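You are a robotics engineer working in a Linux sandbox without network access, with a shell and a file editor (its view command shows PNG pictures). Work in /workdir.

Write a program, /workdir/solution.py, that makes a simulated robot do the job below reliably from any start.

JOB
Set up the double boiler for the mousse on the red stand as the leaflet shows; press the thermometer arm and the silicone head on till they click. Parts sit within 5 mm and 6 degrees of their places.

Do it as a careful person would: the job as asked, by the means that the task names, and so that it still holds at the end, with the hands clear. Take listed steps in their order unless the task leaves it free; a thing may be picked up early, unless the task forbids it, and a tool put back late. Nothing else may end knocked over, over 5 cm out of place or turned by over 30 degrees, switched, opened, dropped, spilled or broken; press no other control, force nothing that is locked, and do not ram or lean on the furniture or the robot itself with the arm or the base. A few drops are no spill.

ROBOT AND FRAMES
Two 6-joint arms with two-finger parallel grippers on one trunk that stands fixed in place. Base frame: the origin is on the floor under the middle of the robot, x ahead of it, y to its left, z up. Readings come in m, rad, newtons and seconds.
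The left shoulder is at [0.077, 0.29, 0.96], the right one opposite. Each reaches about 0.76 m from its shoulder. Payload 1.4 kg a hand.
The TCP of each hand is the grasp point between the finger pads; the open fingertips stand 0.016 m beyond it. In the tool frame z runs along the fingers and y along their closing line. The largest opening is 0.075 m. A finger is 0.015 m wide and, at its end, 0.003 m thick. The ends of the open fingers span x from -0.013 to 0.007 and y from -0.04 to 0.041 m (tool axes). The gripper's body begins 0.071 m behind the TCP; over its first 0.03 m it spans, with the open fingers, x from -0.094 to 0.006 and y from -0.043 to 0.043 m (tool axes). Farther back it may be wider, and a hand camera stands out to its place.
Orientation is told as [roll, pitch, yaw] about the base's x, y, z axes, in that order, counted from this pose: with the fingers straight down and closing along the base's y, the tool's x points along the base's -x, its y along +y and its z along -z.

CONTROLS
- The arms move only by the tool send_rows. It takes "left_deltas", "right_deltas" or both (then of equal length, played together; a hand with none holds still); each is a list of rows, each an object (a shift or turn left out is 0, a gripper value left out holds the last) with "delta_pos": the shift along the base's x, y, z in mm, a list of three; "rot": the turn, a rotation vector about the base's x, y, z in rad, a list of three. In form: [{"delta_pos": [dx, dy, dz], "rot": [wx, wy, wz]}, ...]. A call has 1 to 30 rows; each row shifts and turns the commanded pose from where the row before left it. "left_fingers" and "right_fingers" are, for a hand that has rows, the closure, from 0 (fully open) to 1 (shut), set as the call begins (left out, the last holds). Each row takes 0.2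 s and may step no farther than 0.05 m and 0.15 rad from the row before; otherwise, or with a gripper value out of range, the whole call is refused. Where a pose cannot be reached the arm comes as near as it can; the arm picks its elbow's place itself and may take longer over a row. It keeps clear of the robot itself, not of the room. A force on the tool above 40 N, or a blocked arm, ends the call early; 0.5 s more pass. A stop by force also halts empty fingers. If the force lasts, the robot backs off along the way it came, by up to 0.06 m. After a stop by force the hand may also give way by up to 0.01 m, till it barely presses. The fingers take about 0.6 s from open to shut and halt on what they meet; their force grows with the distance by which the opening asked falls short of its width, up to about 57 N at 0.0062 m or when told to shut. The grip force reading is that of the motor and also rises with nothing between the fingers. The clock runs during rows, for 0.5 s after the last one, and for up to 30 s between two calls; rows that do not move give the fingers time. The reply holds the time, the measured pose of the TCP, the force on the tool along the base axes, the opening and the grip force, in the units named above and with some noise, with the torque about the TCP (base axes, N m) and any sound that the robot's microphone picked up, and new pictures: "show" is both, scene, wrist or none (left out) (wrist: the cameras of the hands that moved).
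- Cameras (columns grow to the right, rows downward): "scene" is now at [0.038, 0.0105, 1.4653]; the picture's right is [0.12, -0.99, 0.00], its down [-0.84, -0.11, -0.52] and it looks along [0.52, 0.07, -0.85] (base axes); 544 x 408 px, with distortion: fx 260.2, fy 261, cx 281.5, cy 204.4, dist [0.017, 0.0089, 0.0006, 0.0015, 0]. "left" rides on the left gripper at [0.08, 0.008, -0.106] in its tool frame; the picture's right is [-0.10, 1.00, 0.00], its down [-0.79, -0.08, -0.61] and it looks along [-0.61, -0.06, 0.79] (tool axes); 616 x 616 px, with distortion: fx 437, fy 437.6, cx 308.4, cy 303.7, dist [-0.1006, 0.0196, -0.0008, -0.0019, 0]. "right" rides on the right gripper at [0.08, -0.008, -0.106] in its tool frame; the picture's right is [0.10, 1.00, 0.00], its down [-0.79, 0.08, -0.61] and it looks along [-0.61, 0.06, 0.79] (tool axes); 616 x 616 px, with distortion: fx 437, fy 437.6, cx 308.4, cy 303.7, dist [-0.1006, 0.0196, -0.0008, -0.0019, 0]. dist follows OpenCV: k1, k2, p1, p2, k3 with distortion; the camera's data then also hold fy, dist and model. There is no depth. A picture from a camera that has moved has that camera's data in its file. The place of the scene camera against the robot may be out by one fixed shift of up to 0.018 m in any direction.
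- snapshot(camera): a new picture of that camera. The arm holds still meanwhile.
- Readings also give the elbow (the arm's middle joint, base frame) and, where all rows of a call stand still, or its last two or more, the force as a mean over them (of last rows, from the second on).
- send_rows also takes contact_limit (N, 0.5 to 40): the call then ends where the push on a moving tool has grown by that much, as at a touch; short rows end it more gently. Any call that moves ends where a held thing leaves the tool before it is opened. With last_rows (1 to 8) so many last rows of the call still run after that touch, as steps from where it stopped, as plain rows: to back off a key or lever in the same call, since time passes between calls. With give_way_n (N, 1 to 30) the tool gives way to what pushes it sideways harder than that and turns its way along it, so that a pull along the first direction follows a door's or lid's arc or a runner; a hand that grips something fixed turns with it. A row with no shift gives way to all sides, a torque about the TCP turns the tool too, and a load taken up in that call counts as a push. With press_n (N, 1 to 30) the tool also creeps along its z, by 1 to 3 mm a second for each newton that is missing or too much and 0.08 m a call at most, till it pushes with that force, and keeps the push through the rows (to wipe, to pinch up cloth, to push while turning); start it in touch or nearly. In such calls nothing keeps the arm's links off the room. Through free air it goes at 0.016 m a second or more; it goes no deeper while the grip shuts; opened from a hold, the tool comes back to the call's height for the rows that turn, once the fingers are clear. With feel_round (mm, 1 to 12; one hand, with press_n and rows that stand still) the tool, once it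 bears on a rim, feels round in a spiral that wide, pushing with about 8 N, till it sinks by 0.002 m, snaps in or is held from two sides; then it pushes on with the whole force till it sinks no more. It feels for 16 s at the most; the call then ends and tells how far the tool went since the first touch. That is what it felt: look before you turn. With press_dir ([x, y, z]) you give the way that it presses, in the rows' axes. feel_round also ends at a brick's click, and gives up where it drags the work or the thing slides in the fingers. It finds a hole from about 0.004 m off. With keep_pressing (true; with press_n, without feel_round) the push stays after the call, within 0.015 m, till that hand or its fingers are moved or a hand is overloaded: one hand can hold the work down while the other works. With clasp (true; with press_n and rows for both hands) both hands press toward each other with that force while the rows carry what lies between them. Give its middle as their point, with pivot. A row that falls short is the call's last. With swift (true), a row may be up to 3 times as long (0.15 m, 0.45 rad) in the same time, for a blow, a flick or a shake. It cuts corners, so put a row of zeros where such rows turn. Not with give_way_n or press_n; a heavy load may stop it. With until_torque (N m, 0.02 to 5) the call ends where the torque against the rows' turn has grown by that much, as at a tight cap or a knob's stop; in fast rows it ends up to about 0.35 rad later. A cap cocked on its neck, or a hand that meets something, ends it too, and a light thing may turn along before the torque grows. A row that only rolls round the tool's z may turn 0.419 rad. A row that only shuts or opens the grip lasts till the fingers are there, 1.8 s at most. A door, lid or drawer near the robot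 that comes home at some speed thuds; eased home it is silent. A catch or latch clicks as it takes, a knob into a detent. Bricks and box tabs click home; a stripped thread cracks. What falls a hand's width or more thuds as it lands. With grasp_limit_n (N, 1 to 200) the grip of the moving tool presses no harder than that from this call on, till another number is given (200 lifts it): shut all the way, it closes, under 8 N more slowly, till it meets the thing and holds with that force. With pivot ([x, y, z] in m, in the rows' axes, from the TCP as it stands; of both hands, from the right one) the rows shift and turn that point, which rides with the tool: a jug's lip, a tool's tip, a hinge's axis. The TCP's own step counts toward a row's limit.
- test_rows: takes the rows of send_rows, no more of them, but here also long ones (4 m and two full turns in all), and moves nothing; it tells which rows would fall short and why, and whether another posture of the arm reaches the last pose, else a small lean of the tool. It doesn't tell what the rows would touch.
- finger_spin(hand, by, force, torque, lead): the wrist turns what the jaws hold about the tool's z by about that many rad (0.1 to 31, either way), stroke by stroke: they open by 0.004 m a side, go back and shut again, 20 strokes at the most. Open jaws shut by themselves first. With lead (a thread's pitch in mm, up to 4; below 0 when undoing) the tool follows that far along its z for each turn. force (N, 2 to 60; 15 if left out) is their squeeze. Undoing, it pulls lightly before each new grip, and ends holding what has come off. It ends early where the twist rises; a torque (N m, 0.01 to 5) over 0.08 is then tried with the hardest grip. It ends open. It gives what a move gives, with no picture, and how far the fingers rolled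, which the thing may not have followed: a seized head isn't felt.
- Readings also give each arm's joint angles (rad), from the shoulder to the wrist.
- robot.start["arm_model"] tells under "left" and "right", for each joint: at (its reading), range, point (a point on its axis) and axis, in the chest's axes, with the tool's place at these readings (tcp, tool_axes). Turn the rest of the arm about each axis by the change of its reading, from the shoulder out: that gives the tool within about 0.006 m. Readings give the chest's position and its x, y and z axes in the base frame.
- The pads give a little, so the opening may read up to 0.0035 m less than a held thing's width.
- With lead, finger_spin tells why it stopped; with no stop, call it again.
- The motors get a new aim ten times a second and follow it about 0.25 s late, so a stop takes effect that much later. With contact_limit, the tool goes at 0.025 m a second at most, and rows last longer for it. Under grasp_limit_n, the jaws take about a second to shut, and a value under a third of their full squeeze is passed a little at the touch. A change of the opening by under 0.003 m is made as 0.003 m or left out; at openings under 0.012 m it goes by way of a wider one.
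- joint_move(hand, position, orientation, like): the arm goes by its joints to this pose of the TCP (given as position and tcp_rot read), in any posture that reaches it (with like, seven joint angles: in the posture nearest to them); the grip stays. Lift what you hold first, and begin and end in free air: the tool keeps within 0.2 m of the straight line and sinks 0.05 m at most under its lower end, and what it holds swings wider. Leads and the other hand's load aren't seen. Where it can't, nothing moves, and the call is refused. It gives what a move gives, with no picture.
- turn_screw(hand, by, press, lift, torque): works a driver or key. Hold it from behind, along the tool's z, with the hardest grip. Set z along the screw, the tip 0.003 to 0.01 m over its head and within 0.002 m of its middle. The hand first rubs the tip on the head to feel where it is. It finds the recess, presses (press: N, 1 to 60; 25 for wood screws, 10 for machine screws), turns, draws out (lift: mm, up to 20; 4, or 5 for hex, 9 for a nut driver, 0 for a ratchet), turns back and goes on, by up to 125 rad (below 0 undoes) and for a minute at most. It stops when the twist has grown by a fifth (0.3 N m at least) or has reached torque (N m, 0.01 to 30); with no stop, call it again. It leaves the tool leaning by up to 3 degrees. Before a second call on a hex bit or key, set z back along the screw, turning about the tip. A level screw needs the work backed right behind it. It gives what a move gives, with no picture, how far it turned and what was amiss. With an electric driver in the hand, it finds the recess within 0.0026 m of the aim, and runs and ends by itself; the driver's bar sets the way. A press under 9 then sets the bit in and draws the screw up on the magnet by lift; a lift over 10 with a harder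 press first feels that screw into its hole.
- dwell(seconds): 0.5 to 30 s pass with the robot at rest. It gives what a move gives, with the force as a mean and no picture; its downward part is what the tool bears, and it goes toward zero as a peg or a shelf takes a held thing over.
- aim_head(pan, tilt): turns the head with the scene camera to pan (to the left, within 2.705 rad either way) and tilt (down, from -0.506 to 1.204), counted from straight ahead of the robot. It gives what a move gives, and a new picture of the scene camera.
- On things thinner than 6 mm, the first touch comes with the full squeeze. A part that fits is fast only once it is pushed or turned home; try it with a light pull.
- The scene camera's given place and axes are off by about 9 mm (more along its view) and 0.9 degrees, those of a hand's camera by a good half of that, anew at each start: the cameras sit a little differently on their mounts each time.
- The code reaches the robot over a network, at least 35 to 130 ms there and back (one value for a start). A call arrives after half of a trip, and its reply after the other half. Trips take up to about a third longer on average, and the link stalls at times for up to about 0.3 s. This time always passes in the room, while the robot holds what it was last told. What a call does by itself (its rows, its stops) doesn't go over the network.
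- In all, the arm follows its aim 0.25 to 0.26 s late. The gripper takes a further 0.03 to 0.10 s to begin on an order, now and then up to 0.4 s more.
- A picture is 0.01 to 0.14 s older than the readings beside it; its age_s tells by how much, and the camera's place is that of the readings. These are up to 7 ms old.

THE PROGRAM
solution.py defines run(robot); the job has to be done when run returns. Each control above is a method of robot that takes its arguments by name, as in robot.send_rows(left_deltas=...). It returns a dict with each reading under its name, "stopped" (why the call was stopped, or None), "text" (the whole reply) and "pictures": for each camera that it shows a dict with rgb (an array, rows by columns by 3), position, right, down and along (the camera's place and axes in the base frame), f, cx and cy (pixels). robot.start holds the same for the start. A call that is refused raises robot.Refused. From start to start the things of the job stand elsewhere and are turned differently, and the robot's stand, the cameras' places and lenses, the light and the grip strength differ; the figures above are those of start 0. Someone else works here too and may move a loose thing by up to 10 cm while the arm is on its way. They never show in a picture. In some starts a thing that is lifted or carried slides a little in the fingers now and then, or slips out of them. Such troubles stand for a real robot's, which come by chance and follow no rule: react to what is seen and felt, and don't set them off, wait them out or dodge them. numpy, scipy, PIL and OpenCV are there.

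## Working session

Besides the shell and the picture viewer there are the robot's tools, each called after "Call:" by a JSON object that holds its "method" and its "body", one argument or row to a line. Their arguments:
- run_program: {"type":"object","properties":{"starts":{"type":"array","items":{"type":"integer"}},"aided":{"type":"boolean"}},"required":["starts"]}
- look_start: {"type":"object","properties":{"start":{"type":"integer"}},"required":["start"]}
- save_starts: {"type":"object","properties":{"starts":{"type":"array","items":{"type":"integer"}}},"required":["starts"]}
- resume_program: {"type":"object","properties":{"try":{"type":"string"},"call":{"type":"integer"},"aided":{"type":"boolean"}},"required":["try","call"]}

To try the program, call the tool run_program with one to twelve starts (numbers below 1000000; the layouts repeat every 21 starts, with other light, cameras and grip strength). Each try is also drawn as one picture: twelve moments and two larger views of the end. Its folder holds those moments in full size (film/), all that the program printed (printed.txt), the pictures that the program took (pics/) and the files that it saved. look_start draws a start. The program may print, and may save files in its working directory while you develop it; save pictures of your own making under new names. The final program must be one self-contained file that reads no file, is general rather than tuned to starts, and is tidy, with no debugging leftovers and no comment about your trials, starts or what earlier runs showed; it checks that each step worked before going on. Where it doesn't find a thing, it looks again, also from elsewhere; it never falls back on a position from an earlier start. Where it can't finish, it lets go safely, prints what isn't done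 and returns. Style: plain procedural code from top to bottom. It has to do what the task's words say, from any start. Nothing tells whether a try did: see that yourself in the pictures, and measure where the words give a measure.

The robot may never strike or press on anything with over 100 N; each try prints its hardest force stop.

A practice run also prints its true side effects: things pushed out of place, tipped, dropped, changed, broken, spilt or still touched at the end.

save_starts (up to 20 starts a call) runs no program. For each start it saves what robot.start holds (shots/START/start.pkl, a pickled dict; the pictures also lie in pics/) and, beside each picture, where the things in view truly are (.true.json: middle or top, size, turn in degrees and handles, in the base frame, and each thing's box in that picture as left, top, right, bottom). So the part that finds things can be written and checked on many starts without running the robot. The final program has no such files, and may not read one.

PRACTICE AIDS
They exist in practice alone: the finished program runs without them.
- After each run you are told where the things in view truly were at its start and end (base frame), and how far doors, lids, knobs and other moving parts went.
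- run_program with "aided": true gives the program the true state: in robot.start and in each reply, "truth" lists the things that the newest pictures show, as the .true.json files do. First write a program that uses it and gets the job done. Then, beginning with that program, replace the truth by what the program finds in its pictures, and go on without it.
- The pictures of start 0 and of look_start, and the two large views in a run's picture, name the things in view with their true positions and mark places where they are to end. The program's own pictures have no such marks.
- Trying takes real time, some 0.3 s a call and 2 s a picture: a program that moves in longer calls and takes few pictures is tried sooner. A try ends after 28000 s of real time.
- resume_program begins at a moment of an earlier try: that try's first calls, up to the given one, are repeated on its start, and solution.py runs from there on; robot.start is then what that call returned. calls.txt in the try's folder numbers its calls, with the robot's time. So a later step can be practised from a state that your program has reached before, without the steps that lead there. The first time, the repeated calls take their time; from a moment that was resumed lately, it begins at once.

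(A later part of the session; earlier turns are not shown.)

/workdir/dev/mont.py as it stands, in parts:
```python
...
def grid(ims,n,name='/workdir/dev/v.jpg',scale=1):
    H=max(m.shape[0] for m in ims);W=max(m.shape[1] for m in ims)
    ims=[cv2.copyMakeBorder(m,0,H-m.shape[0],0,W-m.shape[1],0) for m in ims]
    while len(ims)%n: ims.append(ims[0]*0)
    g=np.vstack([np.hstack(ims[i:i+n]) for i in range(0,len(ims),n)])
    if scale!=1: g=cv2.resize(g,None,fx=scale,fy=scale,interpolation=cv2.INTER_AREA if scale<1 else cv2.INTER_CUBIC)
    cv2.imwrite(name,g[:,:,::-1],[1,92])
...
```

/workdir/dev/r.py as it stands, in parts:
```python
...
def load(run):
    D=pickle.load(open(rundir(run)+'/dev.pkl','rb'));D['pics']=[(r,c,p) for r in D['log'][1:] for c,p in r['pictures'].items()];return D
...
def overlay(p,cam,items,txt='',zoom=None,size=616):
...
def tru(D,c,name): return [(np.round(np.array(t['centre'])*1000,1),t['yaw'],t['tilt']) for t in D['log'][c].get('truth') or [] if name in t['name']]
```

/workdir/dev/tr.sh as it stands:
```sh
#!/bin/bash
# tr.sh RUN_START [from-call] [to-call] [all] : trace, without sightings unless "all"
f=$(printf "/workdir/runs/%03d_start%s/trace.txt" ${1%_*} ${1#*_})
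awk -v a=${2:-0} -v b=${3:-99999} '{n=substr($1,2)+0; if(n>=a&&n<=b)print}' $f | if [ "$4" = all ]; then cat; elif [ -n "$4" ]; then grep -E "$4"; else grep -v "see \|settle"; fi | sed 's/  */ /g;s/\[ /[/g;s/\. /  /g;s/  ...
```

```bash
cd /workdir/dev && ./tr.sh 26_62 0 9999 "PLACED beech|SETBACK" ; ./tr.sh 26_62 0 9999 "beech" | tail -42 | head -30; sed -n '/^def sighting/,$p' ../src/40_vision.py
```

```text
[287 p107] SETBACK the th lies differently
[434 p154] PLACED beech sp [1 -4.5 -21.3 0.1 -0.1 0.9] MISSED
[441 p157] SETBACK the beech sp is not where it was
[446 p159] SETBACK the beech sp is not where it was
[450 p161] SETBACK the beech sp is not where it was
[480 p172] PLACED beech sp [-0.4 0.3 -1 0.3 -0.1 1.6] 
[438 p156] MOVE beech sp right gap 12 grip [0 0 184.] from [579 27 729.] q [42 42 97 -36 127 8.]
[441 p157] see r157 beech sp m0.15 w0.12 s1 sh0.58 [-0 -0.6 0.9] [0.1 -0.2 -0.4]
[441 p157] see r157 beech sp m0.40 w0.04 s4 sh0.59 wide [1.6 -4.7 2.2] [0.9 -0.1 -1.4]
[441 p157] SETBACK the beech sp is not where it was
[441 p157] AGAIN beech sp
[443 p158] see l158 beech sp m0.26 w0.17 s0 sh0.83 [-0.3 -0.3 0.2] [-0 0.1 -0.1]
[443 p158] see l158 beech sp m0.81 w0.58 s9 sh0.77 wide [-2.7 -9.1 2.3] [1 0.3 -5.2]
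[443 p158] AGAIN done beech sp [-2 -10.9 2 ] [6.1 -6.1 -15.4 0.7 0.8 -1.6]
[443 p158] MOVE beech sp left gap 2 grip [0 0 184.] from [576 17 731.] q [38 36 96 -17 124 14.]
[446 p159] see l159 beech sp m0.47 w0.08 s27 sh0.55 [-1 4 5.2] [-0.7 -0.5 1.4]
[446 p159] see l159 beech sp m0.46 w0.10 s4 sh0.56 wide [-0.5 4 3.7] [-0.7 -0.4 0.3]
[446 p159] SETBACK the beech sp is not where it was
[446 p159] AGAIN beech sp
[448 p160] see l160 beech sp m0.78 w0.67 s6 sh0.73 [0.6 1.3 2.3] [-0.2 -0.2 0.4]
[448 p160] see l160 beech sp m0.78 w0.65 s0 sh0.74 wide [2.6 -0 0.6] [-0.4 -0.3 0 ]
[448 p160] AGAIN done beech sp [0 1.3 2.1] [6.1 -4.8 -13.3 0.5 0.5 -1.2]
[448 p160] MOVE beech sp left gap 4 grip [0 0 184.] from [577 18 734.] q [38 36 97 -17 124 15.]
[450 p161] see l161 beech sp m0.49 w0.07 s29 sh0.55 [-0 3.7 2.9] [-0.5 -0.5 1.3]
[450 p161] see l161 beech sp m0.46 w0.05 s4 sh0.56 wide [0.7 3.5 3 ] [-0.6 -0.6 0.5]
[450 p161] SETBACK the beech sp is not where it was
[450 p161] AGAIN beech sp
[452 p162] see r162 beech sp m0.29 w0.16 s1 sh0.72 [-0.2 0.1 -0.5] [0.2 0.3 -0.2]
[452 p162] see r162 beech sp m0.82 w0.66 s6 sh0.80 wide [-1.4 6.2 1.8] [-1.2 0.3 3.6]
[452 p162] AGAIN done beech sp [-0.8 8.5 1.5] [5.4 3.8 -11.8 -0.6 0.8 2.4]
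[452 p162] MOVE beech sp right gap 12 grip [0 0 184.] from [576 25 735.] q [43 43 100 -45 130 5.]
[455 p163] see r163 beech sp m0.47 w0.12 s17 sh0.59 [-0.1 -1.8 4.4] [1 -0.7 -1.3]
[455 p163] see r163 beech sp m0.97 w0.96 s24 sh0.60 wide [-1.5 -2.1 10.6] [1 -1.3 -2.4]
[457 p164] see r164 beech sp m0.93 w0.85 s2 sh0.59 [0.8 0.6 1.3] [0.1 -0.2 -0.4]
[462 p165] see r165 beech sp m0.93 w0.89 s0 sh0.45 [-1.6 0.3 0.8] [0.1 0.4 0.2]
[463 p166] MOVE beech sp right gap 0 grip [0 0 184.] from [570 21 800.] q [43 36 96 -34 133 5.]
def sighting(w, pic, thing, leeway=0, **options):
    """Fits a thing where the filter expects it, with more leeway if given."""
    pose, camera = pose_of(w, thing), camera_pose(w, pic)
    A = adjoint(inverse(pose)) @ (thing_sway(w, thing) - camera_sway(w, pic))
    middle = apply(pose, thing.kind.middle)
    blur = np.linalg.norm(middle - camera[:3, 3]) * 0.35 / pic.focal[0]
    axes = turn_onto(UP, unit(middle - camera[:3, 3]))
    spread = [blur, blur, blur * (2 + 0.12 / thing.kind.radius)] + [0.001 + blur / thing.kind.radius] * 3
    covariance = A @ w.P @ A.T + doubt(pose, middle, axes, spread) + leeway
    found = fit(w.rng, pic, thing.kind, inverse(camera) @ pose, covariance, blockers(w, pic, thing), **options)
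    if found:
        found.A, found.covariance = A, covariance
    return found


def observe(w, pic, thing, leeway=None, **options):
    """Takes a picture's word on a thing. Gives the share of it that is in sight, below zero if it is not there.

    With leeway, the thing is taken to have moved within it if it then fits clearly better.
    """
    found = sighting(w, pic, thing, **options)
    if found is None:
        return 0
    if leeway is not None and (found.match < 0.85 or found.surprise > 15):
        moved = sighting(w, pic, thing, leeway, **options)
        gain = 0.05 + 0.03 / moved.share - 0.004 * found.surprise
        if moved.match > max(thing.kind.match + 0.05, found.match + gain) and moved.surprise < 35:
            found = moved
            loosen(w, thing, leeway)
    if found.match < thing.kind.match or found.surprise > 35:
        return -found.share * np.clip(10 * (thing.kind.match - found.match), 0.3, 1)
    correct(w, found.A, found.covariance, found.change, found.information)
    return found.share * (found.weakest > 0.3)


def observe_fingers(w, pic):
    """Learns from the outline of the fingers how a hand's camera sits on its mount."""
    arm = w.arms[pic.camera]
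    mount = camera_mount(w, pic.camera)
    A = np.zeros((6, len(w.x)))
    A[:, arm.at + MOUNT] = -adjoint(mount)
    covariance = A @ w.P @ A.T + np.diag([0.0003] * 3 + [0.006] * 3) ** 2
    found = fit(w.rng, pic, finger_shape(round(arm.width, 3)), inverse(mount), covariance, tries=8)
    if found and found.match > 0.6:
        correct(w, A, covariance, found.change, found.information)
        return True
    return False
```

```bash
cd /workdir/dev && ./tr.sh 26_62 420 438 "beech|sink|stand|settle" ; python3 r.py 26_62 "[151,152,153,154]" 4 420
```

```text
[420 p150] see l150 stand m0.74 w0.71 s0 sh0.34 [-0.2 -0.1 0 ] [-0 0 -0.]
[420 p150] see l150 stand m0.74 w0.71 s0 sh0.34 wide [-0.1 -0.2 0.1] [-0 -0 -0.]
[420 p150] see r149 beech sp m0.28 w0.22 s7 sh0.43 [4.3 -6.1 -0.5] [-1.3 -0.9 -0.5]
[420 p150] see r149 beech sp m0.23 w0.15 s4 sh0.37 wide [10.7 -9.2 -2.9] [-2.2 -2.4 -1.1]
[420 p150] see l150 beech sp m0.73 w0.38 s15 sh0.46 [-12.1 14.5 0.3] [4.1 3.2 0.5]
[420 p150] see l150 beech sp m0.74 w0.23 s2 sh0.45 wide [-9.3 -2.1 1.6] [-0.6 2.3 -3.4]
[420 p150] see r149 beech sp m0.26 w0.15 s9 sh0.46 [-2.4 6 1.5] [1.6 0.7 0.2]
[423 p150] settle True n3 [0 -0.5 0.7] bias [1.8 -4.4 3.3 -12.4 -2.6 2.5]
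[424 p152] see l152 stand m0.73 w0.69 s0 sh0.33 [0.1 -0 -0 ] [0 -0 0.]
[424 p152] see l152 stand m0.73 w0.69 s0 sh0.33 wide [0.1 0.1 -0 ] [0 -0 0.]
[424 p152] see r151 beech sp m0.29 w0.21 s8 sh0.44 [-2 5.3 0.8] [1.3 0.5 0.2]
[424 p152] see r151 beech sp m0.27 w0.21 s5 sh0.44 wide [1.8 11.8 -1 ] [3.3 1.2 -2 ]
[424 p152] see l152 beech sp m0.75 w0.12 s1 sh0.52 [-0.7 0.3 -0.1] [0.1 0.2 -0.2]
[424 p152] see l152 beech sp m0.83 w0.56 s1 sh0.50 wide [0.7 -7.8 2.6] [-2.3 -0.1 -0.8]
[424 p152] see r151 beech sp m0.31 w0.24 s10 sh0.45 [-1.4 5 2.4] [1.2 0.3 0.2]
[425 p152] sink to 32 push 3: [-1.1 -0.1 32.5 0.1 -0.1 0.2] F [0.6, 0.4, 0.8]
[427 p152] sink to 0 push 4: [-11.1 -6.1 -21.3 -1.6 2.7 0.2] F [-1.5, 0.6, 2.3]
[429 p152] settle True n1 [-1 0.2 -0.7] bias [1.5 -4.2 1.3 -10.8 -1.5 1.9]
[434 p154] see l154 stand m0.67 w0.63 s0 sh0.31 [-0.2 -0 -0 ] [-0 0 -0.]
[434 p154] see l154 stand m0.69 w0.66 s0 sh0.31 wide [-0.1 -0.1 0 ] [0 -0 -0.2]
[434 p154] see r153 beech sp m0.44 w0.25 s2 sh0.30 [0.9 1.3 1.2] [0.2 1.8 -0.1]
[434 p154] see r153 beech sp m0.49 w0.23 s2 sh0.30 wide [3.3 4.5 1.4] [1.1 1.2 1 ]
[434 p154] see l154 beech sp m0.57 w0.33 s1 sh0.74 [-1.1 -0.1 -0.2] [-0.1 -1.1 -0.1]
[434 p154] see l154 beech sp m0.89 w0.68 s6 sh0.56 wide [11.8 0.2 0.6] [1.4 -2.9 0.4]
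[434 p154] see r153 beech sp m0.36 w0.04 s4 sh0.32 [-0 4.2 4.2] [-0.3 -0.1 0.2]
[434 p154] PLACED beech sp [1 -4.5 -21.3 0.1 -0.1 0.9] MISSED
[434 p154] AGAIN beech sp
[436 p155] see l155 stand m0.73 w0.70 s0 sh0.34 [-0.6 -0.4 -0 ] [-0.1 0.1 -0 ]
[436 p155] see l155 stand m0.74 w0.71 s0 sh0.34 wide [-0.6 -0.6 -0.1] [-0 0.1 -0 ]
[436 p155] see l155 beech sp m0.61 w0.11 s1 sh0.64 [0.5 1.1 0.9] [-0.3 -0.1 0.2]
[436 p155] see l155 beech sp m0.69 w0.15 s1 sh0.65 wide [2.1 -1.7 0.5] [0.4 -0.1 -0.1]
[438 p156] see r156 stand m0.86 w0.83 s1 sh0.62 [-0.2 -1 0.4] [-0.1 -0 -0.1]
[438 p156] see r156 beech sp m0.41 w0.13 s1 sh0.75 [-0.4 1.7 1.3] [-0.2 -0.1 0.2]
[438 p156] see r156 beech sp m0.75 w0.56 s7 sh0.77 wide [5.7 7.4 3.2] [-0 0.8 2.4]
[438 p156] AGAIN done beech sp [7.1 9.3 3.8] [8.2 4.8 -17.4 -0.3 0.5 3.5]
[438 p156] MOVE beech sp right gap 12 grip [0 0 184.] from [579 27 729.] q [42 42 97 -36 127 8.]
```

View /workdir/dev/v.jpg

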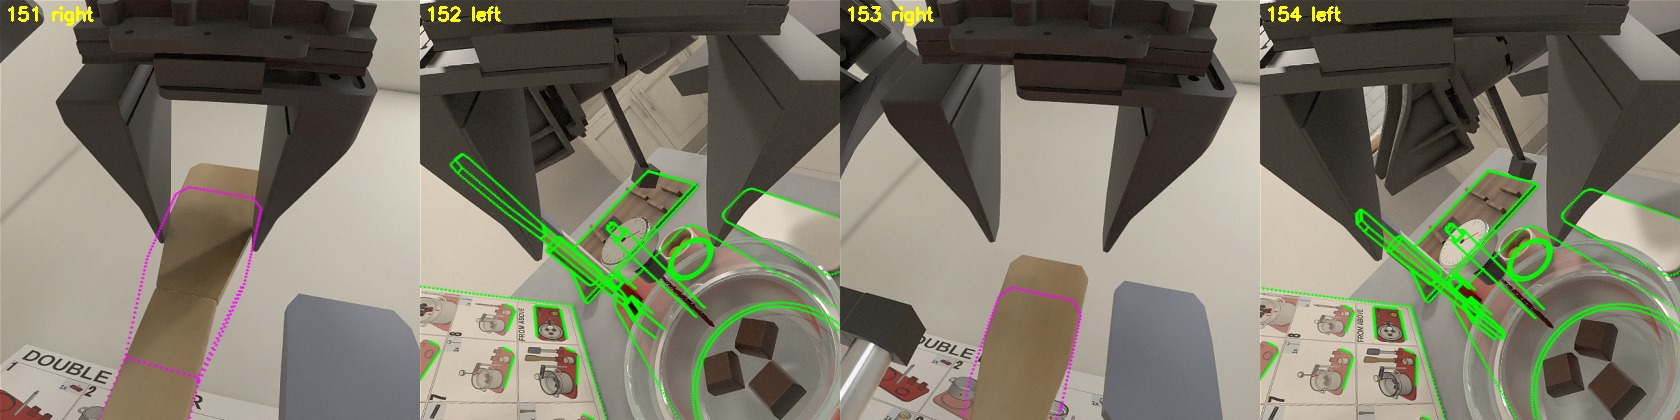

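```bash
cd /workdir/dev && ./tr.sh 26_62 395 419 "beech|sink|fingers|settle" ; python3 - <<'E'
from r import *
np.set_printoptions(suppress=True,linewidth=200)
D=load('26_62')
for c in range(407,434):
    e=D['log'][c];n,k=e['call']
    print(c,{a[:7]:(len(b) if isinstance(b,list) else b) for a,b in k.items()},np.round(np.array(e['right_position'])*1000),e['right_contact_force'],e['right_width'],tru(D,c,'beech'))
E
python3 r.py 26_62 "[144,145,147,148,149,150]" 3 420
```

```text
[398 p144] settle True n4 [1.4 0.2 2.5] bias [2.1 -10 17.7 -16.6 -1.7 0.1]
[402 p144] settle True n3 [-1.1 -0 -0.7] bias [2.4 -4.4 8.3 -12.4 -0.8 -0 ]
[403 p144] fingers right 0 -> 42.1 28.9
[405 p145] see r145 beech sp m0.27 w0.13 s7 sh0.43 [-0.3 -13.4 -0.7] [-3.5 -0.1 -0.2]
[405 p145] see r145 beech sp m0.29 w0.23 s14 sh0.46 wide [7.1 -15.1 54.2] [-3.9 14.9 -2.2]
[406 p146] MOVE beech sp right gap 0 grip [0 0 198.] from [389 -314 799.] q [-1 72 28 69 89 -3.]
[410 p148] see r147 beech sp m0.19 w0.16 s0 sh0.43 [-1.2 0.2 0.2] [0.1 0.4 -0.1]
[410 p148] see r147 beech sp m0.29 w0.22 s4 sh0.43 wide [7 -3.2 -4.8] [-0.5 -1 0.7]
[410 p148] see l148 beech sp m0.58 w0.09 s5 sh0.53 [10.5 8 1.1] [2.3 -2.9 0.2]
[410 p148] see l148 beech sp m0.57 w0.07 s2 sh0.53 wide [12.6 4.8 4.7] [1.3 -3.6 0.2]
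[410 p148] see r147 beech sp m0.13 w0.11 s0 sh0.42 [-1.1 1.5 0.2] [0.4 0.3 0.2]
[418 p148] settle True n8 [0.7 0.3 1.1] bias [1.6 -6.7 8.1 -10.8 -2.3 1.4]
407 {'right_d': 30} [ 518.   52. 1143.] [-2.8, -5.6, -0.9] 0.0421 [(array([ 532.,   58., 1091.]), -89.0, 6)]
408 {'right_d': 10} [ 558.   26. 1014.] [-0.2, 1.2, 2.0] 0.0421 [(array([572.,  33., 963.]), -89.0, 7)]
409 {'left_de': 12, 'left_fi': 0.0} [ 558.   26. 1013.] [-0.5, 0.4, 0.8] 0.0421 [(array([573.,  33., 962.]), -89.0, 7)]
410 {'right_d': 1, 'left_de': 1, 'show': 'wrist'} [ 558.   26. 1013.] [0.7, 1.0, 1.8] 0.0421 [(array([573.,  33., 962.]), -89.0, 7)]
411 {'right_d': 2} [ 556.   25. 1016.] [0.2, -0.3, -2.1] 0.0421 [(array([570.,  30., 963.]), -90.0, 6)]
412 {'right_d': 2} [ 556.   26. 1012.] [-4.0, -3.4, -0.2] 0.0421 [(array([570.,  29., 960.]), -90.0, 6)]
413 {'right_d': 2} [ 556.   27. 1012.] [-3.7, -3.7, 0.6] 0.0421 [(array([570.,  29., 959.]), -90.0, 6)]
414 {'right_d': 2} [ 556.   27. 1012.] [-3.1, -3.5, 0.1] 0.0421 [(array([570.,  30., 960.]), -90.0, 6)]
415 {'right_d': 2} [ 556.   27. 1012.] [-3.0, -3.9, 2.0] 0.0421 [(array([570.,  30., 960.]), -90.0, 6)]
416 {'right_d': 2} [ 556.   27. 1010.] [-3.8, -4.1, 0.6] 0.0421 [(array([570.,  30., 958.]), -90.0, 6)]
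417 {'right_d': 2} [ 557.   28. 1014.] [-2.0, -2.4, -1.3] 0.0421 [(array([571.,  31., 961.]), -90.0, 6)]
418 {'right_d': 2} [ 556.   28. 1013.] [4.0, 2.4, -0.1] 0.0421 [(array([571.,  31., 960.]), -90.0, 6)]
419 {'left_de': 20, 'left_fi': 0.0} [ 556.   28. 1013.] [2.0, 1.8, 0.3] 0.0421 [(array([570.,  31., 960.]), -90.0, 6)]
420 {'right_d': 1, 'left_de': 1, 'show': 'wrist'} [ 556.   28. 1013.] [2.6, 1.2, 0.1] 0.0421 [(array([570.,  31., 960.]), -90.0, 6)]
421 {'right_d': 3} [556.  28. 995.] [0.4, -0.1, 1.8] 0.0421 [(array([573.,  26., 943.]), -90.0, 2)]
422 {'right_d': 2} [556.  26. 998.] [-2.2, -3.1, 1.2] 0.0421 [(array([573.,  25., 946.]), -90.0, 1)]
423 {'right_d': 2} [556.  27. 999.] [-1.0, -1.6, -1.0] 0.0421 [(array([573.,  26., 946.]), -90.0, 1)]
424 {'right_d': 1, 'left_de': 1, 'show': 'wrist'} [556.  27. 999.] [-0.8, -0.5, -1.5] 0.0421 [(array([573.,  26., 946.]), -90.0, 1)]
425 {'right_d': 5} [556.  26. 981.] [0.6, 0.4, 0.8] 0.0421 [(array([573.,  27., 930.]), -89.0, 1)]
426 {'right_d': 9} [556.  25. 950.] [-2.6, -3.2, 2.6] 0.0421 [(array([573.,  26., 899.]), -89.0, 1)]
427 {'right_d': 3} [555.  26. 927.] [-1.5, 0.6, 2.3] 0.0421 [(array([573.,  25., 876.]), -89.0, 1)]
428 {'right_d': 2} [555.  27. 928.] [0.5, 0.9, -0.2] 0.0421 [(array([573.,  25., 875.]), -89.0, 1)]
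429 {'right_d': 2} [557.  25. 927.] [-2.7, -1.7, 1.2] 0.0421 [(array([574.,  25., 875.]), -89.0, 1)]
430 {'right_d': 6, 'right_f': 1.0, 'grasp_l': 1} [558.  25. 927.] [-3.8, -2.2, 1.0] 0.043 [(array([574.,  25., 875.]), -89.0, 1)]
431 {'right_d': 2} [557.  26. 927.] [0.8, 0.7, -0.7] 0.043 [(array([574.,  25., 875.]), -89.0, 1)]
432 {'right_d': 6, 'right_f': 0.30000000000000004, 'grasp_l': 200} [557.  26. 928.] [0.8, 0.5, -0.7] 0.0529 [(array([575.,  25., 863.]), -89.0, 0)]
433 {'right_d': 11} [518.  25. 966.] [2.5, 3.3, -2.1] 0.0529 [(array([575.,  25., 863.]), -89.0, 0)]
```

View /workdir/dev/v.jpg

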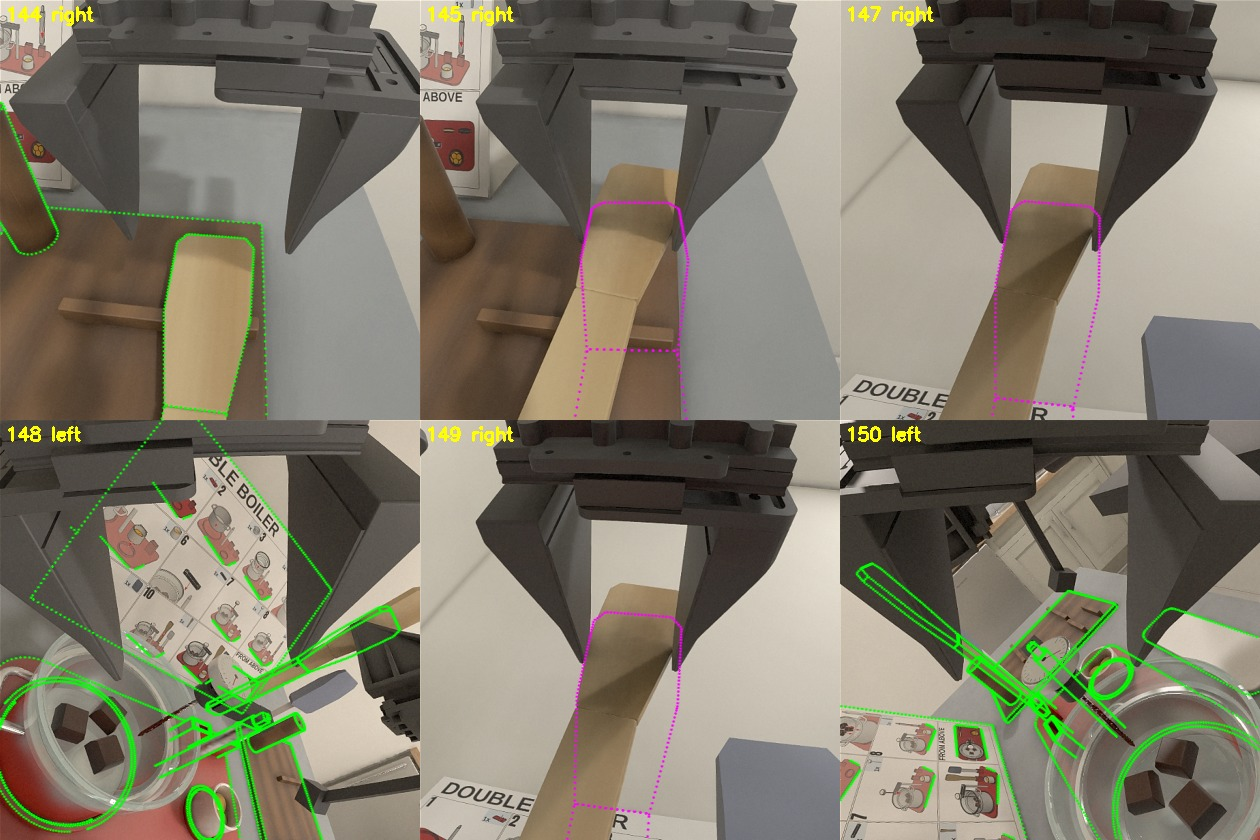

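```bash
cd /workdir/dev && python3 - <<'E'
from r import *
np.set_printoptions(suppress=True,linewidth=200)
D=load('26_62')
for c in range(389,407):
    e=D['log'][c];n,k=e['call']
    print(c,{a[:7]:(len(b) if isinstance(b,list) else b) for a,b in k.items()},np.round(np.array(e['right_position'])*1000),e['right_contact_force'],e['right_width'],tru(D,c,'beech'))
E
sed -n '1,/^def sighting/p' ../src/40_vision.py
```

```text
389 {'right_d': 1, 'left_de': 1, 'show': 'wrist'} [512. -37. 937.] [3.1, 3.0, -1.4] 0.075 [(array([ 506., -307.,  763.]), -88.0, 90)]
390 {'left_de': 14} [511. -37. 937.] [2.8, 1.5, -3.1] 0.075 [(array([ 506., -307.,  763.]), -88.0, 90)]
391 {'right_d': 28, 'right_f': 0.0} [ 582. -308.  865.] [-5.3, -0.2, 0.0] 0.075 [(array([ 506., -307.,  763.]), -88.0, 90)]
392 {'right_d': 1, 'show': 'wrist'} [ 581. -307.  865.] [-5.1, -0.5, 0.3] 0.075 [(array([ 506., -307.,  763.]), -88.0, 90)]
393 {'right_d': 3, 'right_f': 0.033333333333333326} [ 588. -300.  816.] [-4.2, 0.1, 1.8] 0.075 [(array([ 506., -307.,  763.]), -88.0, 90)]
394 {'right_d': 1, 'show': 'wrist'} [ 587. -300.  811.] [-7.2, -0.3, 1.1] 0.075 [(array([ 506., -307.,  763.]), -88.0, 90)]
395 {'right_d': 2} [ 588. -303.  811.] [8.0, -0.1, -0.2] 0.075 [(array([ 506., -307.,  763.]), -88.0, 90)]
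396 {'right_d': 2} [ 584. -303.  806.] [9.6, -0.7, 0.2] 0.075 [(array([ 506., -307.,  763.]), -88.0, 90)]
397 {'right_d': 2} [ 586. -302.  813.] [2.2, 0.1, -2.3] 0.075 [(array([ 506., -307.,  763.]), -88.0, 90)]
398 {'right_d': 2} [ 585. -302.  813.] [-9.6, 0.1, -0.1] 0.075 [(array([ 506., -307.,  763.]), -88.0, 90)]
399 {'right_d': 8, 'right_f': 0.033333333333333326} [ 586. -302.  780.] [0.0, -0.2, 1.2] 0.075 [(array([ 506., -307.,  763.]), -88.0, 90)]
400 {'right_d': 2} [ 586. -302.  773.] [-8.3, 0.7, 1.4] 0.075 [(array([ 506., -307.,  763.]), -88.0, 90)]
401 {'right_d': 2} [ 587. -302.  778.] [5.4, -1.1, -0.6] 0.075 [(array([ 506., -307.,  763.]), -88.0, 90)]
402 {'right_d': 2} [ 586. -302.  776.] [8.9, 0.3, -1.0] 0.075 [(array([ 506., -307.,  763.]), -88.0, 90)]
403 {'right_d': 6, 'right_f': 1.0, 'grasp_l': 28} [ 588. -302.  778.] [4.7, -1.0, 0.8] 0.0421 [(array([ 539., -298.,  764.]), -95.0, 91)]
404 {'right_d': 7} [ 588. -302.  813.] [-6.7, 0.3, 0.0] 0.0421 [(array([ 540., -298.,  799.]), -95.0, 91)]
405 {'right_d': 1, 'show': 'wrist'} [ 589. -302.  819.] [-9.2, -0.7, -0.7] 0.0421 [(array([ 541., -298.,  805.]), -95.0, 91)]
406 {'left_de': 1, 'show': 'scene'} [ 589. -302.  819.] [-9.2, 0.2, 0.1] 0.0421 [(array([ 541., -298.,  805.]), -95.0, 91)]
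# ---------------------------------------------------------------- fitting outlines to pictures

WAYS = 12
BODY_ROW = 458


def tones(rgb):
    """Brightness, redness and blueness on a log scale, so that light and shade matter little."""
    mix = np.array([[1 / 3, 1, -0.4], [1 / 3, -1, -0.4], [1 / 3, 0, 0.8]], np.float32)
    return np.log(cv2.GaussianBlur(np.asarray(rgb, np.float32), (0, 0), 0.7) + 25) @ mix


def edge_distances(image):
    """For each direction of edge, every pixel's distance to the nearest such edge; and the grain in grey levels."""
    smooth = cv2.GaussianBlur(image, (0, 0), 0.7)
    gx, gy = cv2.Sobel(smooth, -1, 1, 0) / 8, cv2.Sobel(smooth, -1, 0, 1) / 8
    xx, yy, xy = (gx * gx).sum(2), (gy * gy).sum(2), (gx * gy).sum(2)
    strength, angle = np.sqrt(xx + yy) * np.exp(smooth[..., 0]), np.arctan2(2 * xy, xx - yy) / 2
    grain = max(np.median(np.linalg.norm(image - smooth, axis=2) * np.exp(smooth[..., 0])), 0.15)
    gx, gy = [(20 * strength * f(angle) / grain).astype(np.int16) for f in (np.cos, np.sin)]
    edge = cv2.Canny(gx, gy, 70, 115, L2gradient=True) > 0
    maps = [~(edge & (np.abs(np.cos(angle - k * np.pi / WAYS)) > np.cos(0.3))) for k in range(WAYS)]
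    return np.stack([cv2.distanceTransform(m.astype(np.uint8), cv2.DIST_L2, 3) for m in maps]), grain


def study(shot, camera):
    image = tones(shot["rgb"])[:None if camera == "scene" else BODY_ROW]
    far, grain = edge_distances(image)
    return SimpleNamespace(camera=camera, image=image, far=far, grain=grain, told=read_camera(shot), dist=shot["dist"],
                           focal=np.array([shot["f"], shot["fy"]]), centre=np.array([shot["cx"], shot["cy"]]))


def photograph(w, *cameras):
    """Pictures of the scene camera or of the hands' cameras, taken at rest together with fresh readings."""
    still = {"left" if camera == "scene" else camera: [{"delta_pos": [0, 0, 0]}] for camera in cameras}
    reply = send(w, still, show="scene" if "scene" in cameras else "wrist")
    return [study(reply["pictures"][camera], camera) for camera in cameras]


def project(pic, points):
    z = np.maximum(points[..., 2], 1e-3)
    x, y = points[..., 0] / z, points[..., 1] / z
    r = np.minimum(x * x + y * y, 3)
    k1, k2, p1, p2 = pic.dist[:4]
    scale = 1 + r * (k1 + k2 * r)
    return np.stack([x * scale + 2 * p1 * x * y + p2 * (r + 2 * x * x),
                     y * scale + 2 * p2 * x * y + p1 * (r + 2 * y * y)], -1) * pic.focal + pic.centre


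def behind(hulls, eye, points, grow, mouth=None):
    """Which points the hulls hide from the eye; a mouth (radius, height) lets it look inside."""
    hidden = np.zeros(len(points), bool)
    for faces in hulls:
        a, b = faces[:, :3] @ eye + faces[:, 3] - grow, points @ faces[:, :3].T + faces[:, 3] - grow
        i = np.flatnonzero(~((a > 0) & (b > 0)).any(1))
        share = a / (a - b[i] + 1e-12)
        hidden[i] |= np.where(a > 0, share, 0).max(1) < np.where(b[i] > 0, share, 1).min(1)
    if mouth:
        crossing = points + (eye - points) * (mouth[1] - points[:, 2:]) / (eye[2] - points[:, 2:])
        hidden &= (np.maximum(np.hypot(*points.T[:2]), np.hypot(*crossing.T[:2])) > mouth[0]) | (points[:, 2] < 0.002)
    return hidden


def blockers(w, pic, but=None):
    """The things, fingers and arms that may hide a thing from a camera, in its frame. Only large things show through glass."""
    to_camera = inverse(camera_pose(w, pic))
    shapes = [(shape, to_camera @ pose_of(w, thing), None if but and but.kind.glass else shape.mouth or shape.glass)
              for thing in known(w) for shape in [thing.kind]
              if thing is not but and (not shape.glass or (but and but.kind.radius < 0.07))]
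    balls = []
    for hand, arm in w.arms.items():
        shapes.append((finger_shape(round(arm.width, 3)), to_camera @ tool_pose(w, hand), None))
        if hand != pic.camera:
            balls.append(arm_balls(hand, true_joints(w, hand), tool_balls(hand, OPEN)[:23]))
    balls = np.vstack(balls)
    return shapes, np.c_[apply(to_camera, balls[:, :3]), balls[:, 3]]


def in_sight(pic, points, blocking=((), np.zeros((0, 4)))):
    pixels = project(pic, points)
    seen = (points[:, 2] > 0.02) & (pixels > 4).all(1) & (pixels < np.array(pic.image.shape[1::-1]) - 5).all(1)
    rays = unit(points)
    for shape, T, mouth in blocking[0]:
        near = seen & (np.linalg.norm(np.cross(rays, apply(T, shape.middle)), axis=1) < shape.radius + 0.06)
        seen[near] = ~behind(shape.screens, inverse(T)[:3, 3], apply(inverse(T), points[near]), 0.0007, mouth)
    middles, radii = blocking[1][:, :3], blocking[1][:, 3]
    along = rays @ middles.T
    covered = (along > 0) & (along < np.linalg.norm(points, axis=1)[:, None])
    return seen & ~(covered & ((middles ** 2).sum(1) - along ** 2 < radii ** 2)).any(1)


def showing(shape, eye):
    """The edge samples that show from a place in the shape's frame; inner edges count for less than the outline."""
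    edges = shape.edges
    toward = unit(eye - edges[:, :3])
    first, second = (toward * edges[:, 6:9]).sum(1), (toward * edges[:, 9:12]).sum(1)
    outline = (first > 0) != (second > 0)
    keep = outline | ((edges[:, 12] > 0) & (first > 0.12) & (second > 0.12))
    edges = edges[keep]
    edges[~outline[keep], 13] *= 0.4
    return edges[~behind(shape.hulls, eye, edges[:, :3], -0.0004, shape.mouth)]


def imaged(pic, edges, T):
    """Pixels, normals and lengths of edge samples, and how the pixels move with the frame."""
    points = apply(T, edges[:, :3])
    pixels = project(pic, points)
    D = np.stack([(project(pic, points + 1e-5 * T[:3, k]) - pixels) / 1e-5 for k in range(3)], -1)
    along = np.einsum("nij,nj->ni", D, edges[:, 3:6])
    moves = np.concatenate([D, np.cross(edges[:, None, :3], D)], 2)
    return pixels, unit(along) @ [[0, 1], [-1, 0]], np.linalg.norm(along, axis=1) * edges[:, 13], moves


def telling(normals, lengths, moves, covariance):
    """Shares of the samples in a score: those that alone pin some motion down count for more."""
    J = np.einsum("ni,nij->nj", normals, moves)
    lever = lengths * (J @ np.linalg.inv(J.T @ (J * lengths[:, None]) / 300 + np.linalg.inv(covariance)) * J).sum(1)
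    return 0.6 * lengths / lengths.sum() + 0.4 * lever / lever.sum()


def rough_fit(rng, pic, edges, T, covariance):
    """Searches the likely frames for the one whose outline lies nearest to edges of the same direction."""
    pixels, normals, lengths, moves = imaged(pic, edges, T)
    k = np.searchsorted(np.cumsum(telling(normals, lengths, moves, covariance)), (np.arange(160) + 0.5) / 160)
    way = np.round(np.arctan2(normals[k, 1], normals[k, 0]) / np.pi * WAYS).astype(int) % WAYS
    L = np.linalg.cholesky(covariance)
    _, reach, modes = np.linalg.svd((moves[k] @ L).reshape(-1, 6) / np.sqrt(len(k)), full_matrices=False)
    L = L @ modes.T
    shifts = (moves[k] @ L).reshape(-1, 6).T
    tries = rng.normal(size=(int(np.clip(100 * reach[0], 300, 2000)), 6)) * (reach > reach[0] / 4)
    slack = max(reach[0] / 5, 1.5)
    while True:
        at = (pixels[k] + 0.5 + (tries @ shifts).reshape(len(tries), -1, 2)).astype(int)
        far = pic.far[way, np.clip(at[..., 1], 0, pic.far.shape[1] - 1), np.clip(at[..., 0], 0, pic.far.shape[2] - 1)]
        score = (1 / (1 + (far / max(slack, 1.2)) ** 2)).mean(1) - 0.003 * (tries ** 2).sum(1)
        tries = np.repeat(tries[np.argsort(-score)[:30]], 12, 0)
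        if slack < 0.5:
            return T @ twist(L @ tries[0])
        tries[1:] += rng.normal(size=tries[1:].shape) * np.minimum(0.6 * slack / (reach + 1e-9), 0.6)
        slack *= 0.8


def nearest_edges(pic, pixels, normals, reach):
    """How far along each normal the likeliest edge lies; far out where there is none."""
    steps = np.arange(-reach - 1, reach + 1.01, 0.5)
    profile = 0
    for aside in (-1.5, 0, 1.5):
        at = ((pixels + aside * normals @ [[0, 1], [-1, 0]])[:, None] + steps[:, None] * normals[:, None]).astype("f4")
        profile = profile + cv2.remap(pic.image, at, None, cv2.INTER_CUBIC, borderMode=cv2.BORDER_REPLICATE) / 3
    change = profile[:, 2:] - profile[:, :-2]
    light = np.exp(profile[:, 1:-1, 0])
    slope = np.linalg.norm(change, axis=2) * light
    crisp = np.linalg.norm(change[:, 1:-1] - change.mean(1, keepdims=True), axis=2) * light[:, 1:-1]
    a, b, c, steps = slope[:, :-2], slope[:, 1:-1], slope[:, 2:], steps[2:-2]
    merit = ((b >= a) & (b > c) & (crisp > 3.5 * pic.grain)) * np.sqrt(b / light[:, 1:-1]) / (1 + (2 * steps / reach) ** 2)
    best = np.arange(len(pixels)), merit.argmax(1)
    a, b, c = a[best], b[best], c[best]
    return np.where(merit[best] > 0, steps[best[1]] + 0.25 * (a - c) / np.minimum(a - 2 * b + c, -1e-9), 99)


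def fine_fit(pic, edges, T, expected, covariance):
    """Draws an outline onto the edges beside it; gives the frame, the share that matches and what was learnt."""
    prior = np.linalg.inv(covariance)
    for reach in (4, 3, 2, 2):
        pixels, normals, lengths, moves = imaged(pic, edges, T)
        J = np.einsum("ni,nij->nj", normals, moves)
        offsets = nearest_edges(pic, pixels, normals, reach)
        step, change = np.zeros(6), untwist(inverse(expected) @ T)
        for _ in range(4):
            weighted = J.T * lengths / 10 / (1 + ((offsets - J @ step) / (0.35 * reach)) ** 2) ** 2
            step = np.linalg.solve(weighted @ J + prior, weighted @ offsets - prior @ change)
        T = T @ twist(step)
    change = untwist(inverse(expected) @ T)
    hits = np.clip(1.6 - np.abs(offsets - J @ step), 0, 1)
    by_direction = np.linalg.solve((normals.T * lengths) @ normals + np.eye(2), (normals.T * lengths * hits) @ normals)
    hits *= telling(normals, lengths, moves, covariance)
    return SimpleNamespace(T=T, change=change, information=weighted @ J, surprise=change @ prior @ change, hits=hits,
                           pixels=pixels, match=hits.sum(), weakest=np.linalg.eigvals(by_direction).real.min())


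def fit(rng, pic, shape, expected, covariance, blocking=((), np.zeros((0, 4))), tries=2, least=0.25):
    """The best fit of a shape near an expected frame (camera axes), or None if too little of it is in sight."""
    def sighted(T):
        edges = showing(shape, inverse(T)[:3, 3])
        seen = in_sight(pic, apply(T, edges[:, :3]), blocking)
        return edges[seen], edges[seen, 13].sum() / edges[:, 13].sum()

    edges, share = sighted(expected)
    if share < least:
        return None
    fits = [(fine_fit(pic, edges, expected, expected, covariance), share)]
    for _ in range(tries):
        if max(found.match for found, _ in fits) > 0.9:
            break
        T = rough_fit(rng, pic, edges, expected, covariance)
        there, share = sighted(T)
        if share > 0.7 * least:
            fits.append((fine_fit(pic, there, rough_fit(rng, pic, there, T, covariance / 9), expected, covariance), share))
    best, best.share = max(fits, key=lambda pair: pair[0].match - 0.004 * pair[0].surprise)
    return best


def sighting(w, pic, thing, leeway=0, **options):
```

```bash
cd /workdir/dev && cat > q2.py <<'E'
# best own-camera match of held things
from r import *
import collections
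S=collections.defaultdict(list)
for d in sorted(glob.glob('/workdir/runs/0%s*/dev.pkl'%(sys.argv[1] if sys.argv[1:] else '2[1-9]'))):
    run=d.split('/')[-2].replace('_start','_');D=load(run)
    for i,(r,c,p) in enumerate(D['pics']):
        if 'state' not in r: continue
        for n,v in r['state']['things'].items():
            if v[1]==c:
                m=[e[3] for e in D['ev'] if e[0]==i and e[1]==n]
                S[n.rstrip('123')].append((max(m) if m else -1,run,i))
for n,l in S.items():
    m=np.array([x[0] for x in l]);print(n,len(l),'unseen',(m<0).sum(),np.percentile(m[m>0],[5,25,50]).round(2),[(round(float(a),2),b,c) for a,b,c in sorted(l) if 0<a<.62][:14])
E
python3 q2.py
```

```text
pot 94 unseen 0 [0.66 0.69 0.72] []
bowl 85 unseen 0 [0.63 0.69 0.75] [(0.59, '023_37', 62), (0.6, '026_52', 41), (0.6, '026_52', 37), (0.61, '026_52', 39)]
chunk  348 unseen 43 [0.72 0.84 0.87] [(0.52, '021_27', 92), (0.57, '021_27', 73), (0.6, '021_24', 65), (0.61, '021_28', 57), (0.61, '021_24', 112)]
cup 81 unseen 0 [0.75 0.79 0.83] []
thermometer arm 201 unseen 0 [0.39 0.75 0.83] [(0.27, '023_39', 101), (0.31, '021_28', 131), (0.31, '023_39', 99), (0.31, '021_26', 124), (0.32, '022_41', 87), (0.32, '021_26', 122), (0.34, '021_26', 120), (0.35, '022_41', 95), (0.36, '022_41', 85), (0.37, '022_41', 91), (0.39, '022_41', 89), (0.4, '022_31', 84), (0.4, '022_41', 93), (0.43, '021_28', 129)]
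thermometer 123 unseen 1 [0.68 0.75 0.78] [(0.6, '023_36', 109)]
spatula handle 102 unseen 0 [0.86 0.9  0.92] []
silicone head 87 unseen 0 [0.81 0.89 0.94] []
beech spatula 114 unseen 0 [0.83 0.91 0.93] [(0.28, '026_62', 149), (0.29, '026_62', 147), (0.29, '026_62', 145), (0.31, '026_62', 151)]
```

```bash
cd /workdir && sed -n '/^def holds/,$p' src/50_plan.py; grep -n "^def \|^[A-Z_]* =" src/50_plan.py src/10_geom.py | cut -d: -f3- | tr '\n' ';'
```

```text
def holds(w, rooms, thing, pose, rise, choices, least=0.002):
    """For each choice of hand and grip, the best way to have the thing so at a pose. What has gone wrong costs more."""
    poses = pose @ alike(thing)
    found = {}
    for hand, i in choices:
        grip = grip_of(w, thing, i)
        tools = poses @ grip.tool
        q = joints_for(hand, tools)
        costs = np.maximum(strain(w, hand, q), strain(w, hand, joints_for(hand, raised(tools, rise))))
        costs += 0.1 * q[:, 5] ** 2 + 0.3 * (q[:, 4] - np.pi / 2) ** 2 + 6 * tools[:, 2, 1] ** 2
        costs += sum(10 * np.exp(-(((tools - T) * [2, 2, 2, 40]) ** 2).sum((1, 2))) for T in w.mishaps)
        best = 1e3
        for k in np.argsort(costs):
            if costs[k] >= best:
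                break
            gap = clearance(rooms[hand], hand, q[k], tool_balls(hand, grip.width + 0.008))
            cost = costs[k] + 10 * np.exp(-gap / 0.004)
            if gap > least and cost < best:
                best = cost
                found[hand, i] = SimpleNamespace(cost=cost + grip.cost / 2, pose=poses[k], gap=gap)
    return found


def cheapest(first, second):
    """The choice of hand and grip that serves best at both ends, and its cost."""
    costs = {choice: first[choice].cost + second[choice].cost for choice in first if choice in second}
    choice = min(costs, key=costs.get, default=None)
    return choice, costs.get(choice, np.inf)


def lying(kind, rest, yaw, x, y, floor=TABLE):
    """The frame of a thing that lies on a level floor with its middle over x, y."""
    R = rz(yaw) @ ry(np.radians(rest))
    middle = R @ kind.middle
    return frame([x - middle[0], y - middle[1], floor - (kind.edges[:, :3] @ R[2]).min()], R)


def free_poses(w, thing, rest, proposed, count=300):
    """Poses in which a thing could be laid down: those proposed that are free, and more on bare table between the others."""
    others = gather(solids_of(w, [other for other in known(w) if other is not thing]))
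    poses = [pose for pose in proposed
             if abs(tilt_of(pose) - rest) < 10 and distances(others, apply(pose, thing.kind.points)).min() > -0.003]
    for _ in range(30 * count):
        pose = lying(thing.kind, rest, w.rng.uniform(-np.pi, np.pi), w.rng.uniform(0.25, 0.65), w.rng.uniform(-0.4, 0.45))
        points = apply(pose, thing.kind.points)
        inside = (points[:, :2] @ w.table[:, :2].T + w.table[:, 2]).max() < 0
        if inside and distances(others, points * [1, 1, 0] + TABLE * UP).min() > 0.01:
            poses.append(pose)
            if len(poses) == count:
                break
    return poses


def all_choices(thing, serves=None):
    return [(hand, i) for hand in SIDE for i, grip in enumerate(thing.kind.grips) if not serves or serves(thing, grip)]


def can_put(thing, grip):
    return grip.final


def can_press(thing, grip):
    return thing.kind.clicks and np.linalg.norm(grip.centre[:2]) < 0.025


def least_cost(ways):
    return min([way.cost for way in ways.values()], default=100)


def ways_to_pick(w, thing, later=False, serves=None):
    if thing.hand:
        return {(thing.hand, HELD): SimpleNamespace(cost=0, pose=pose_of(w, thing), gap=0)}
    rooms, pose, choices = work_rooms(w, thing, later)[0], pose_of(w, thing), all_choices(thing, serves)
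    return holds(w, rooms, thing, pose, 0.015, choices) or holds(w, rooms, thing, pose, 0, choices, -0.004)


def ways_to_put(w, thing, later=False, as_held=False):
    (rooms, goal), choices = work_rooms(w, thing, later), all_choices(thing, can_put)
    if as_held:
        choices = [(thing.hand, HELD)] if can_put(thing, w.arms[thing.hand].grip) else []
    return (holds(w, rooms, thing, goal, thing.kind.lead + 0.01, choices)
            or holds(w, rooms, thing, goal, thing.kind.lead, choices, -0.005))


def new_move(w, thing, choice, way, stop=None):
    return SimpleNamespace(hand=choice[0], grip=grip_of(w, thing, choice[1]), start=way.pose, gap=way.gap, stop=stop)


def choose_move(w, thing, early=False, planned=None):
    """Hand and grip with which to take a thing to its place if one grip serves, else to a stop on the way.

    An early move always ends at a stop. A thing that lies upside down is turned over stop by stop.
    """
    rooms, later = work_rooms(w, thing)[0], work_rooms(w, thing, early)[0]
    picks, puts = ways_to_pick(w, thing), ways_to_put(w, thing, early)
    if not thing.hand and not (picks and puts):
        raise Setback(f"no grip reaches the {thing.name}" + (" in its place" if picks else ""))
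    choice, best = cheapest(picks, {} if early else ways_to_put(w, thing, as_held=True) if thing.hand else puts)
    stop, detour = None, 3
    if best > detour + 3 + least_cost(picks) + least_cost(puts):
        for rank, rest in enumerate(thing.kind.stops):
            downs = -ry(np.radians(rest))[2] @ alike(thing)[:, :3, :3]
            ranked = [[c for c in sorted(ways, key=lambda c: ways[c].cost)
                       if (downs @ grip_of(w, thing, c[1]).tool[:3, 2]).max() > 0.55] for ways in (picks, {} if rank else puts)]
            if not ranked[0] or best < 40 * rank:
                continue
            for pose in free_poses(w, thing, rest, [thing.first] + ([] if planned is None else [planned])):
                tried = [set(ways[:3] + [ways[i] for i in w.rng.permutation(len(ways))[:6]]) for ways in ranked]
                stops = holds(w, rooms, thing, pose, 0.015, tried[0])
                first, cost = cheapest(picks, stops)
                cost += 4 * np.linalg.norm(pose[:2, 3] - middle_of(w, thing)[:2])
                if cost + detour < best:
                    onward = cheapest(holds(w, later, thing, pose, 0.03, tried[1], 0.006), puts)[1]
                    cost += detour + min(onward, 40 * (rank + 1))
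                    if cost < best:
                        choice, best, stop = first, cost, stops[first].pose
    if choice is None:
        raise Setback(f"no way to bring the {thing.name} to its place")
    return new_move(w, thing, choice, picks[choice], stop)


def choose_press(w, thing):
    """A grip in which to press home a part that sits loosely on its place, or None."""
    loose = not thing.pressed and is_near(w, thing, 0.005, 0.7 * thing.kind.lead, 0.2)
    picks = ways_to_pick(w, thing, serves=can_press) if loose else {}
    choice = cheapest(picks, picks)[0]
    return choice and new_move(w, thing, choice, picks[choice])


def order_chunks(w):
    """Fills the chunks' places in the order that leaves the fingers the most room."""
    names = [name for name in w.steps if name.startswith("chunk")]

    def cost(places):
        w.steps.update(zip(names, places))
        return sum(least_cost(ways_to_put(w, w.things[name], True)) ** 2 for name in names)

    w.steps.update(zip(names, min(permutations([w.steps[name] for name in names]), key=cost)))


def tool_balls(hand, width):;def load_balls(thing, in_tool):;def moving_balls(w, hand):;def arm_balls(hand, q, on_tool):;def gather(solids):;def distances(room, points):;def solids_of(w, things):;def ball_solids(balls, padding):;def table_solid(rise=0.0):;def supports(w):;def surroundings(w, hand, skip=(), sink=0.0):;def gaps(room, hand, q, on_tool):;def clearance(room, hand, q, on_tool):;def joint_range(w, hand):;def strain(w, hand, q):;def within_range(w, hand, T):;def over(w, hand, T, way, height, balls):;def route(w, hand, goal):;HOVER = 0.035;HELD = -1;def alike(thing):;def raised(frames, by):;def work_rooms(w, thing, later=False):;def parked(hand):;def grip_of(w, thing, i):;def holds(w, rooms, thing, pose, rise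, choices, least=0.002):;def cheapest(first, second):;def lying(kind, rest, yaw, x, y, floor=TABLE):;def free_poses(w, thing, rest, proposed, count=300):;def all_choices(thing, serves=None):;def can_put(thing, grip):;def can_press(thing, grip):;def least_cost(ways):;def ways_to_pick(w, thing, later=False, serves=None):;def ways_to_put(w, thing, later=False, as_held=False):;def new_move(w, thing, choice, way, stop=None):;def choose_move(w, thing, early=False, planned=None):;def choose_press(w, thing):;def order_chunks(w):;def rx(a):;def ry(a):;def rz(a):;def frame(p=(0, 0, 0), R=None):;def inverse(T):;def apply(T, points):;def shifted(T, by):;def twist(d):;def untwist(T):;def adjoint(T):;def unit(v):;def turn_onto(a, b):;def tilt_of(T):;def turned(T, R, about):;def joint_frames(hand, q):;def forward(hand, q):;def jacobian(hand, q, point=None):;def joints_for(hand, T):;
```

```bash
cd /workdir/dev && cat > q3.py <<'E'
from r import *
ims=[]
for a in sys.argv[1:]:
    run,i=a.split(':');D=load(run);i=int(i);r,c,p=D['pics'][i];it={}
    for e in D['ev']:
        if e[0]==i and (e[1] not in it or e[3]>it[e[1]][2]): it[e[1]]=e[1:]
    ims.append(overlay(p,c,list(it.values()),a,size=380))
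grid(ims,4)
E
python3 q3.py 23_39:99 23_39:101 22_41:87 21_26:124; python3 q2.py 26 | grep arm;  ./tr.sh 23_39 0 9999 "th arm" | grep -v " l[0-9]" | sed -n 12,34p
```

```text
thermometer arm 45 unseen 0 [0.78 0.83 0.85] []
```

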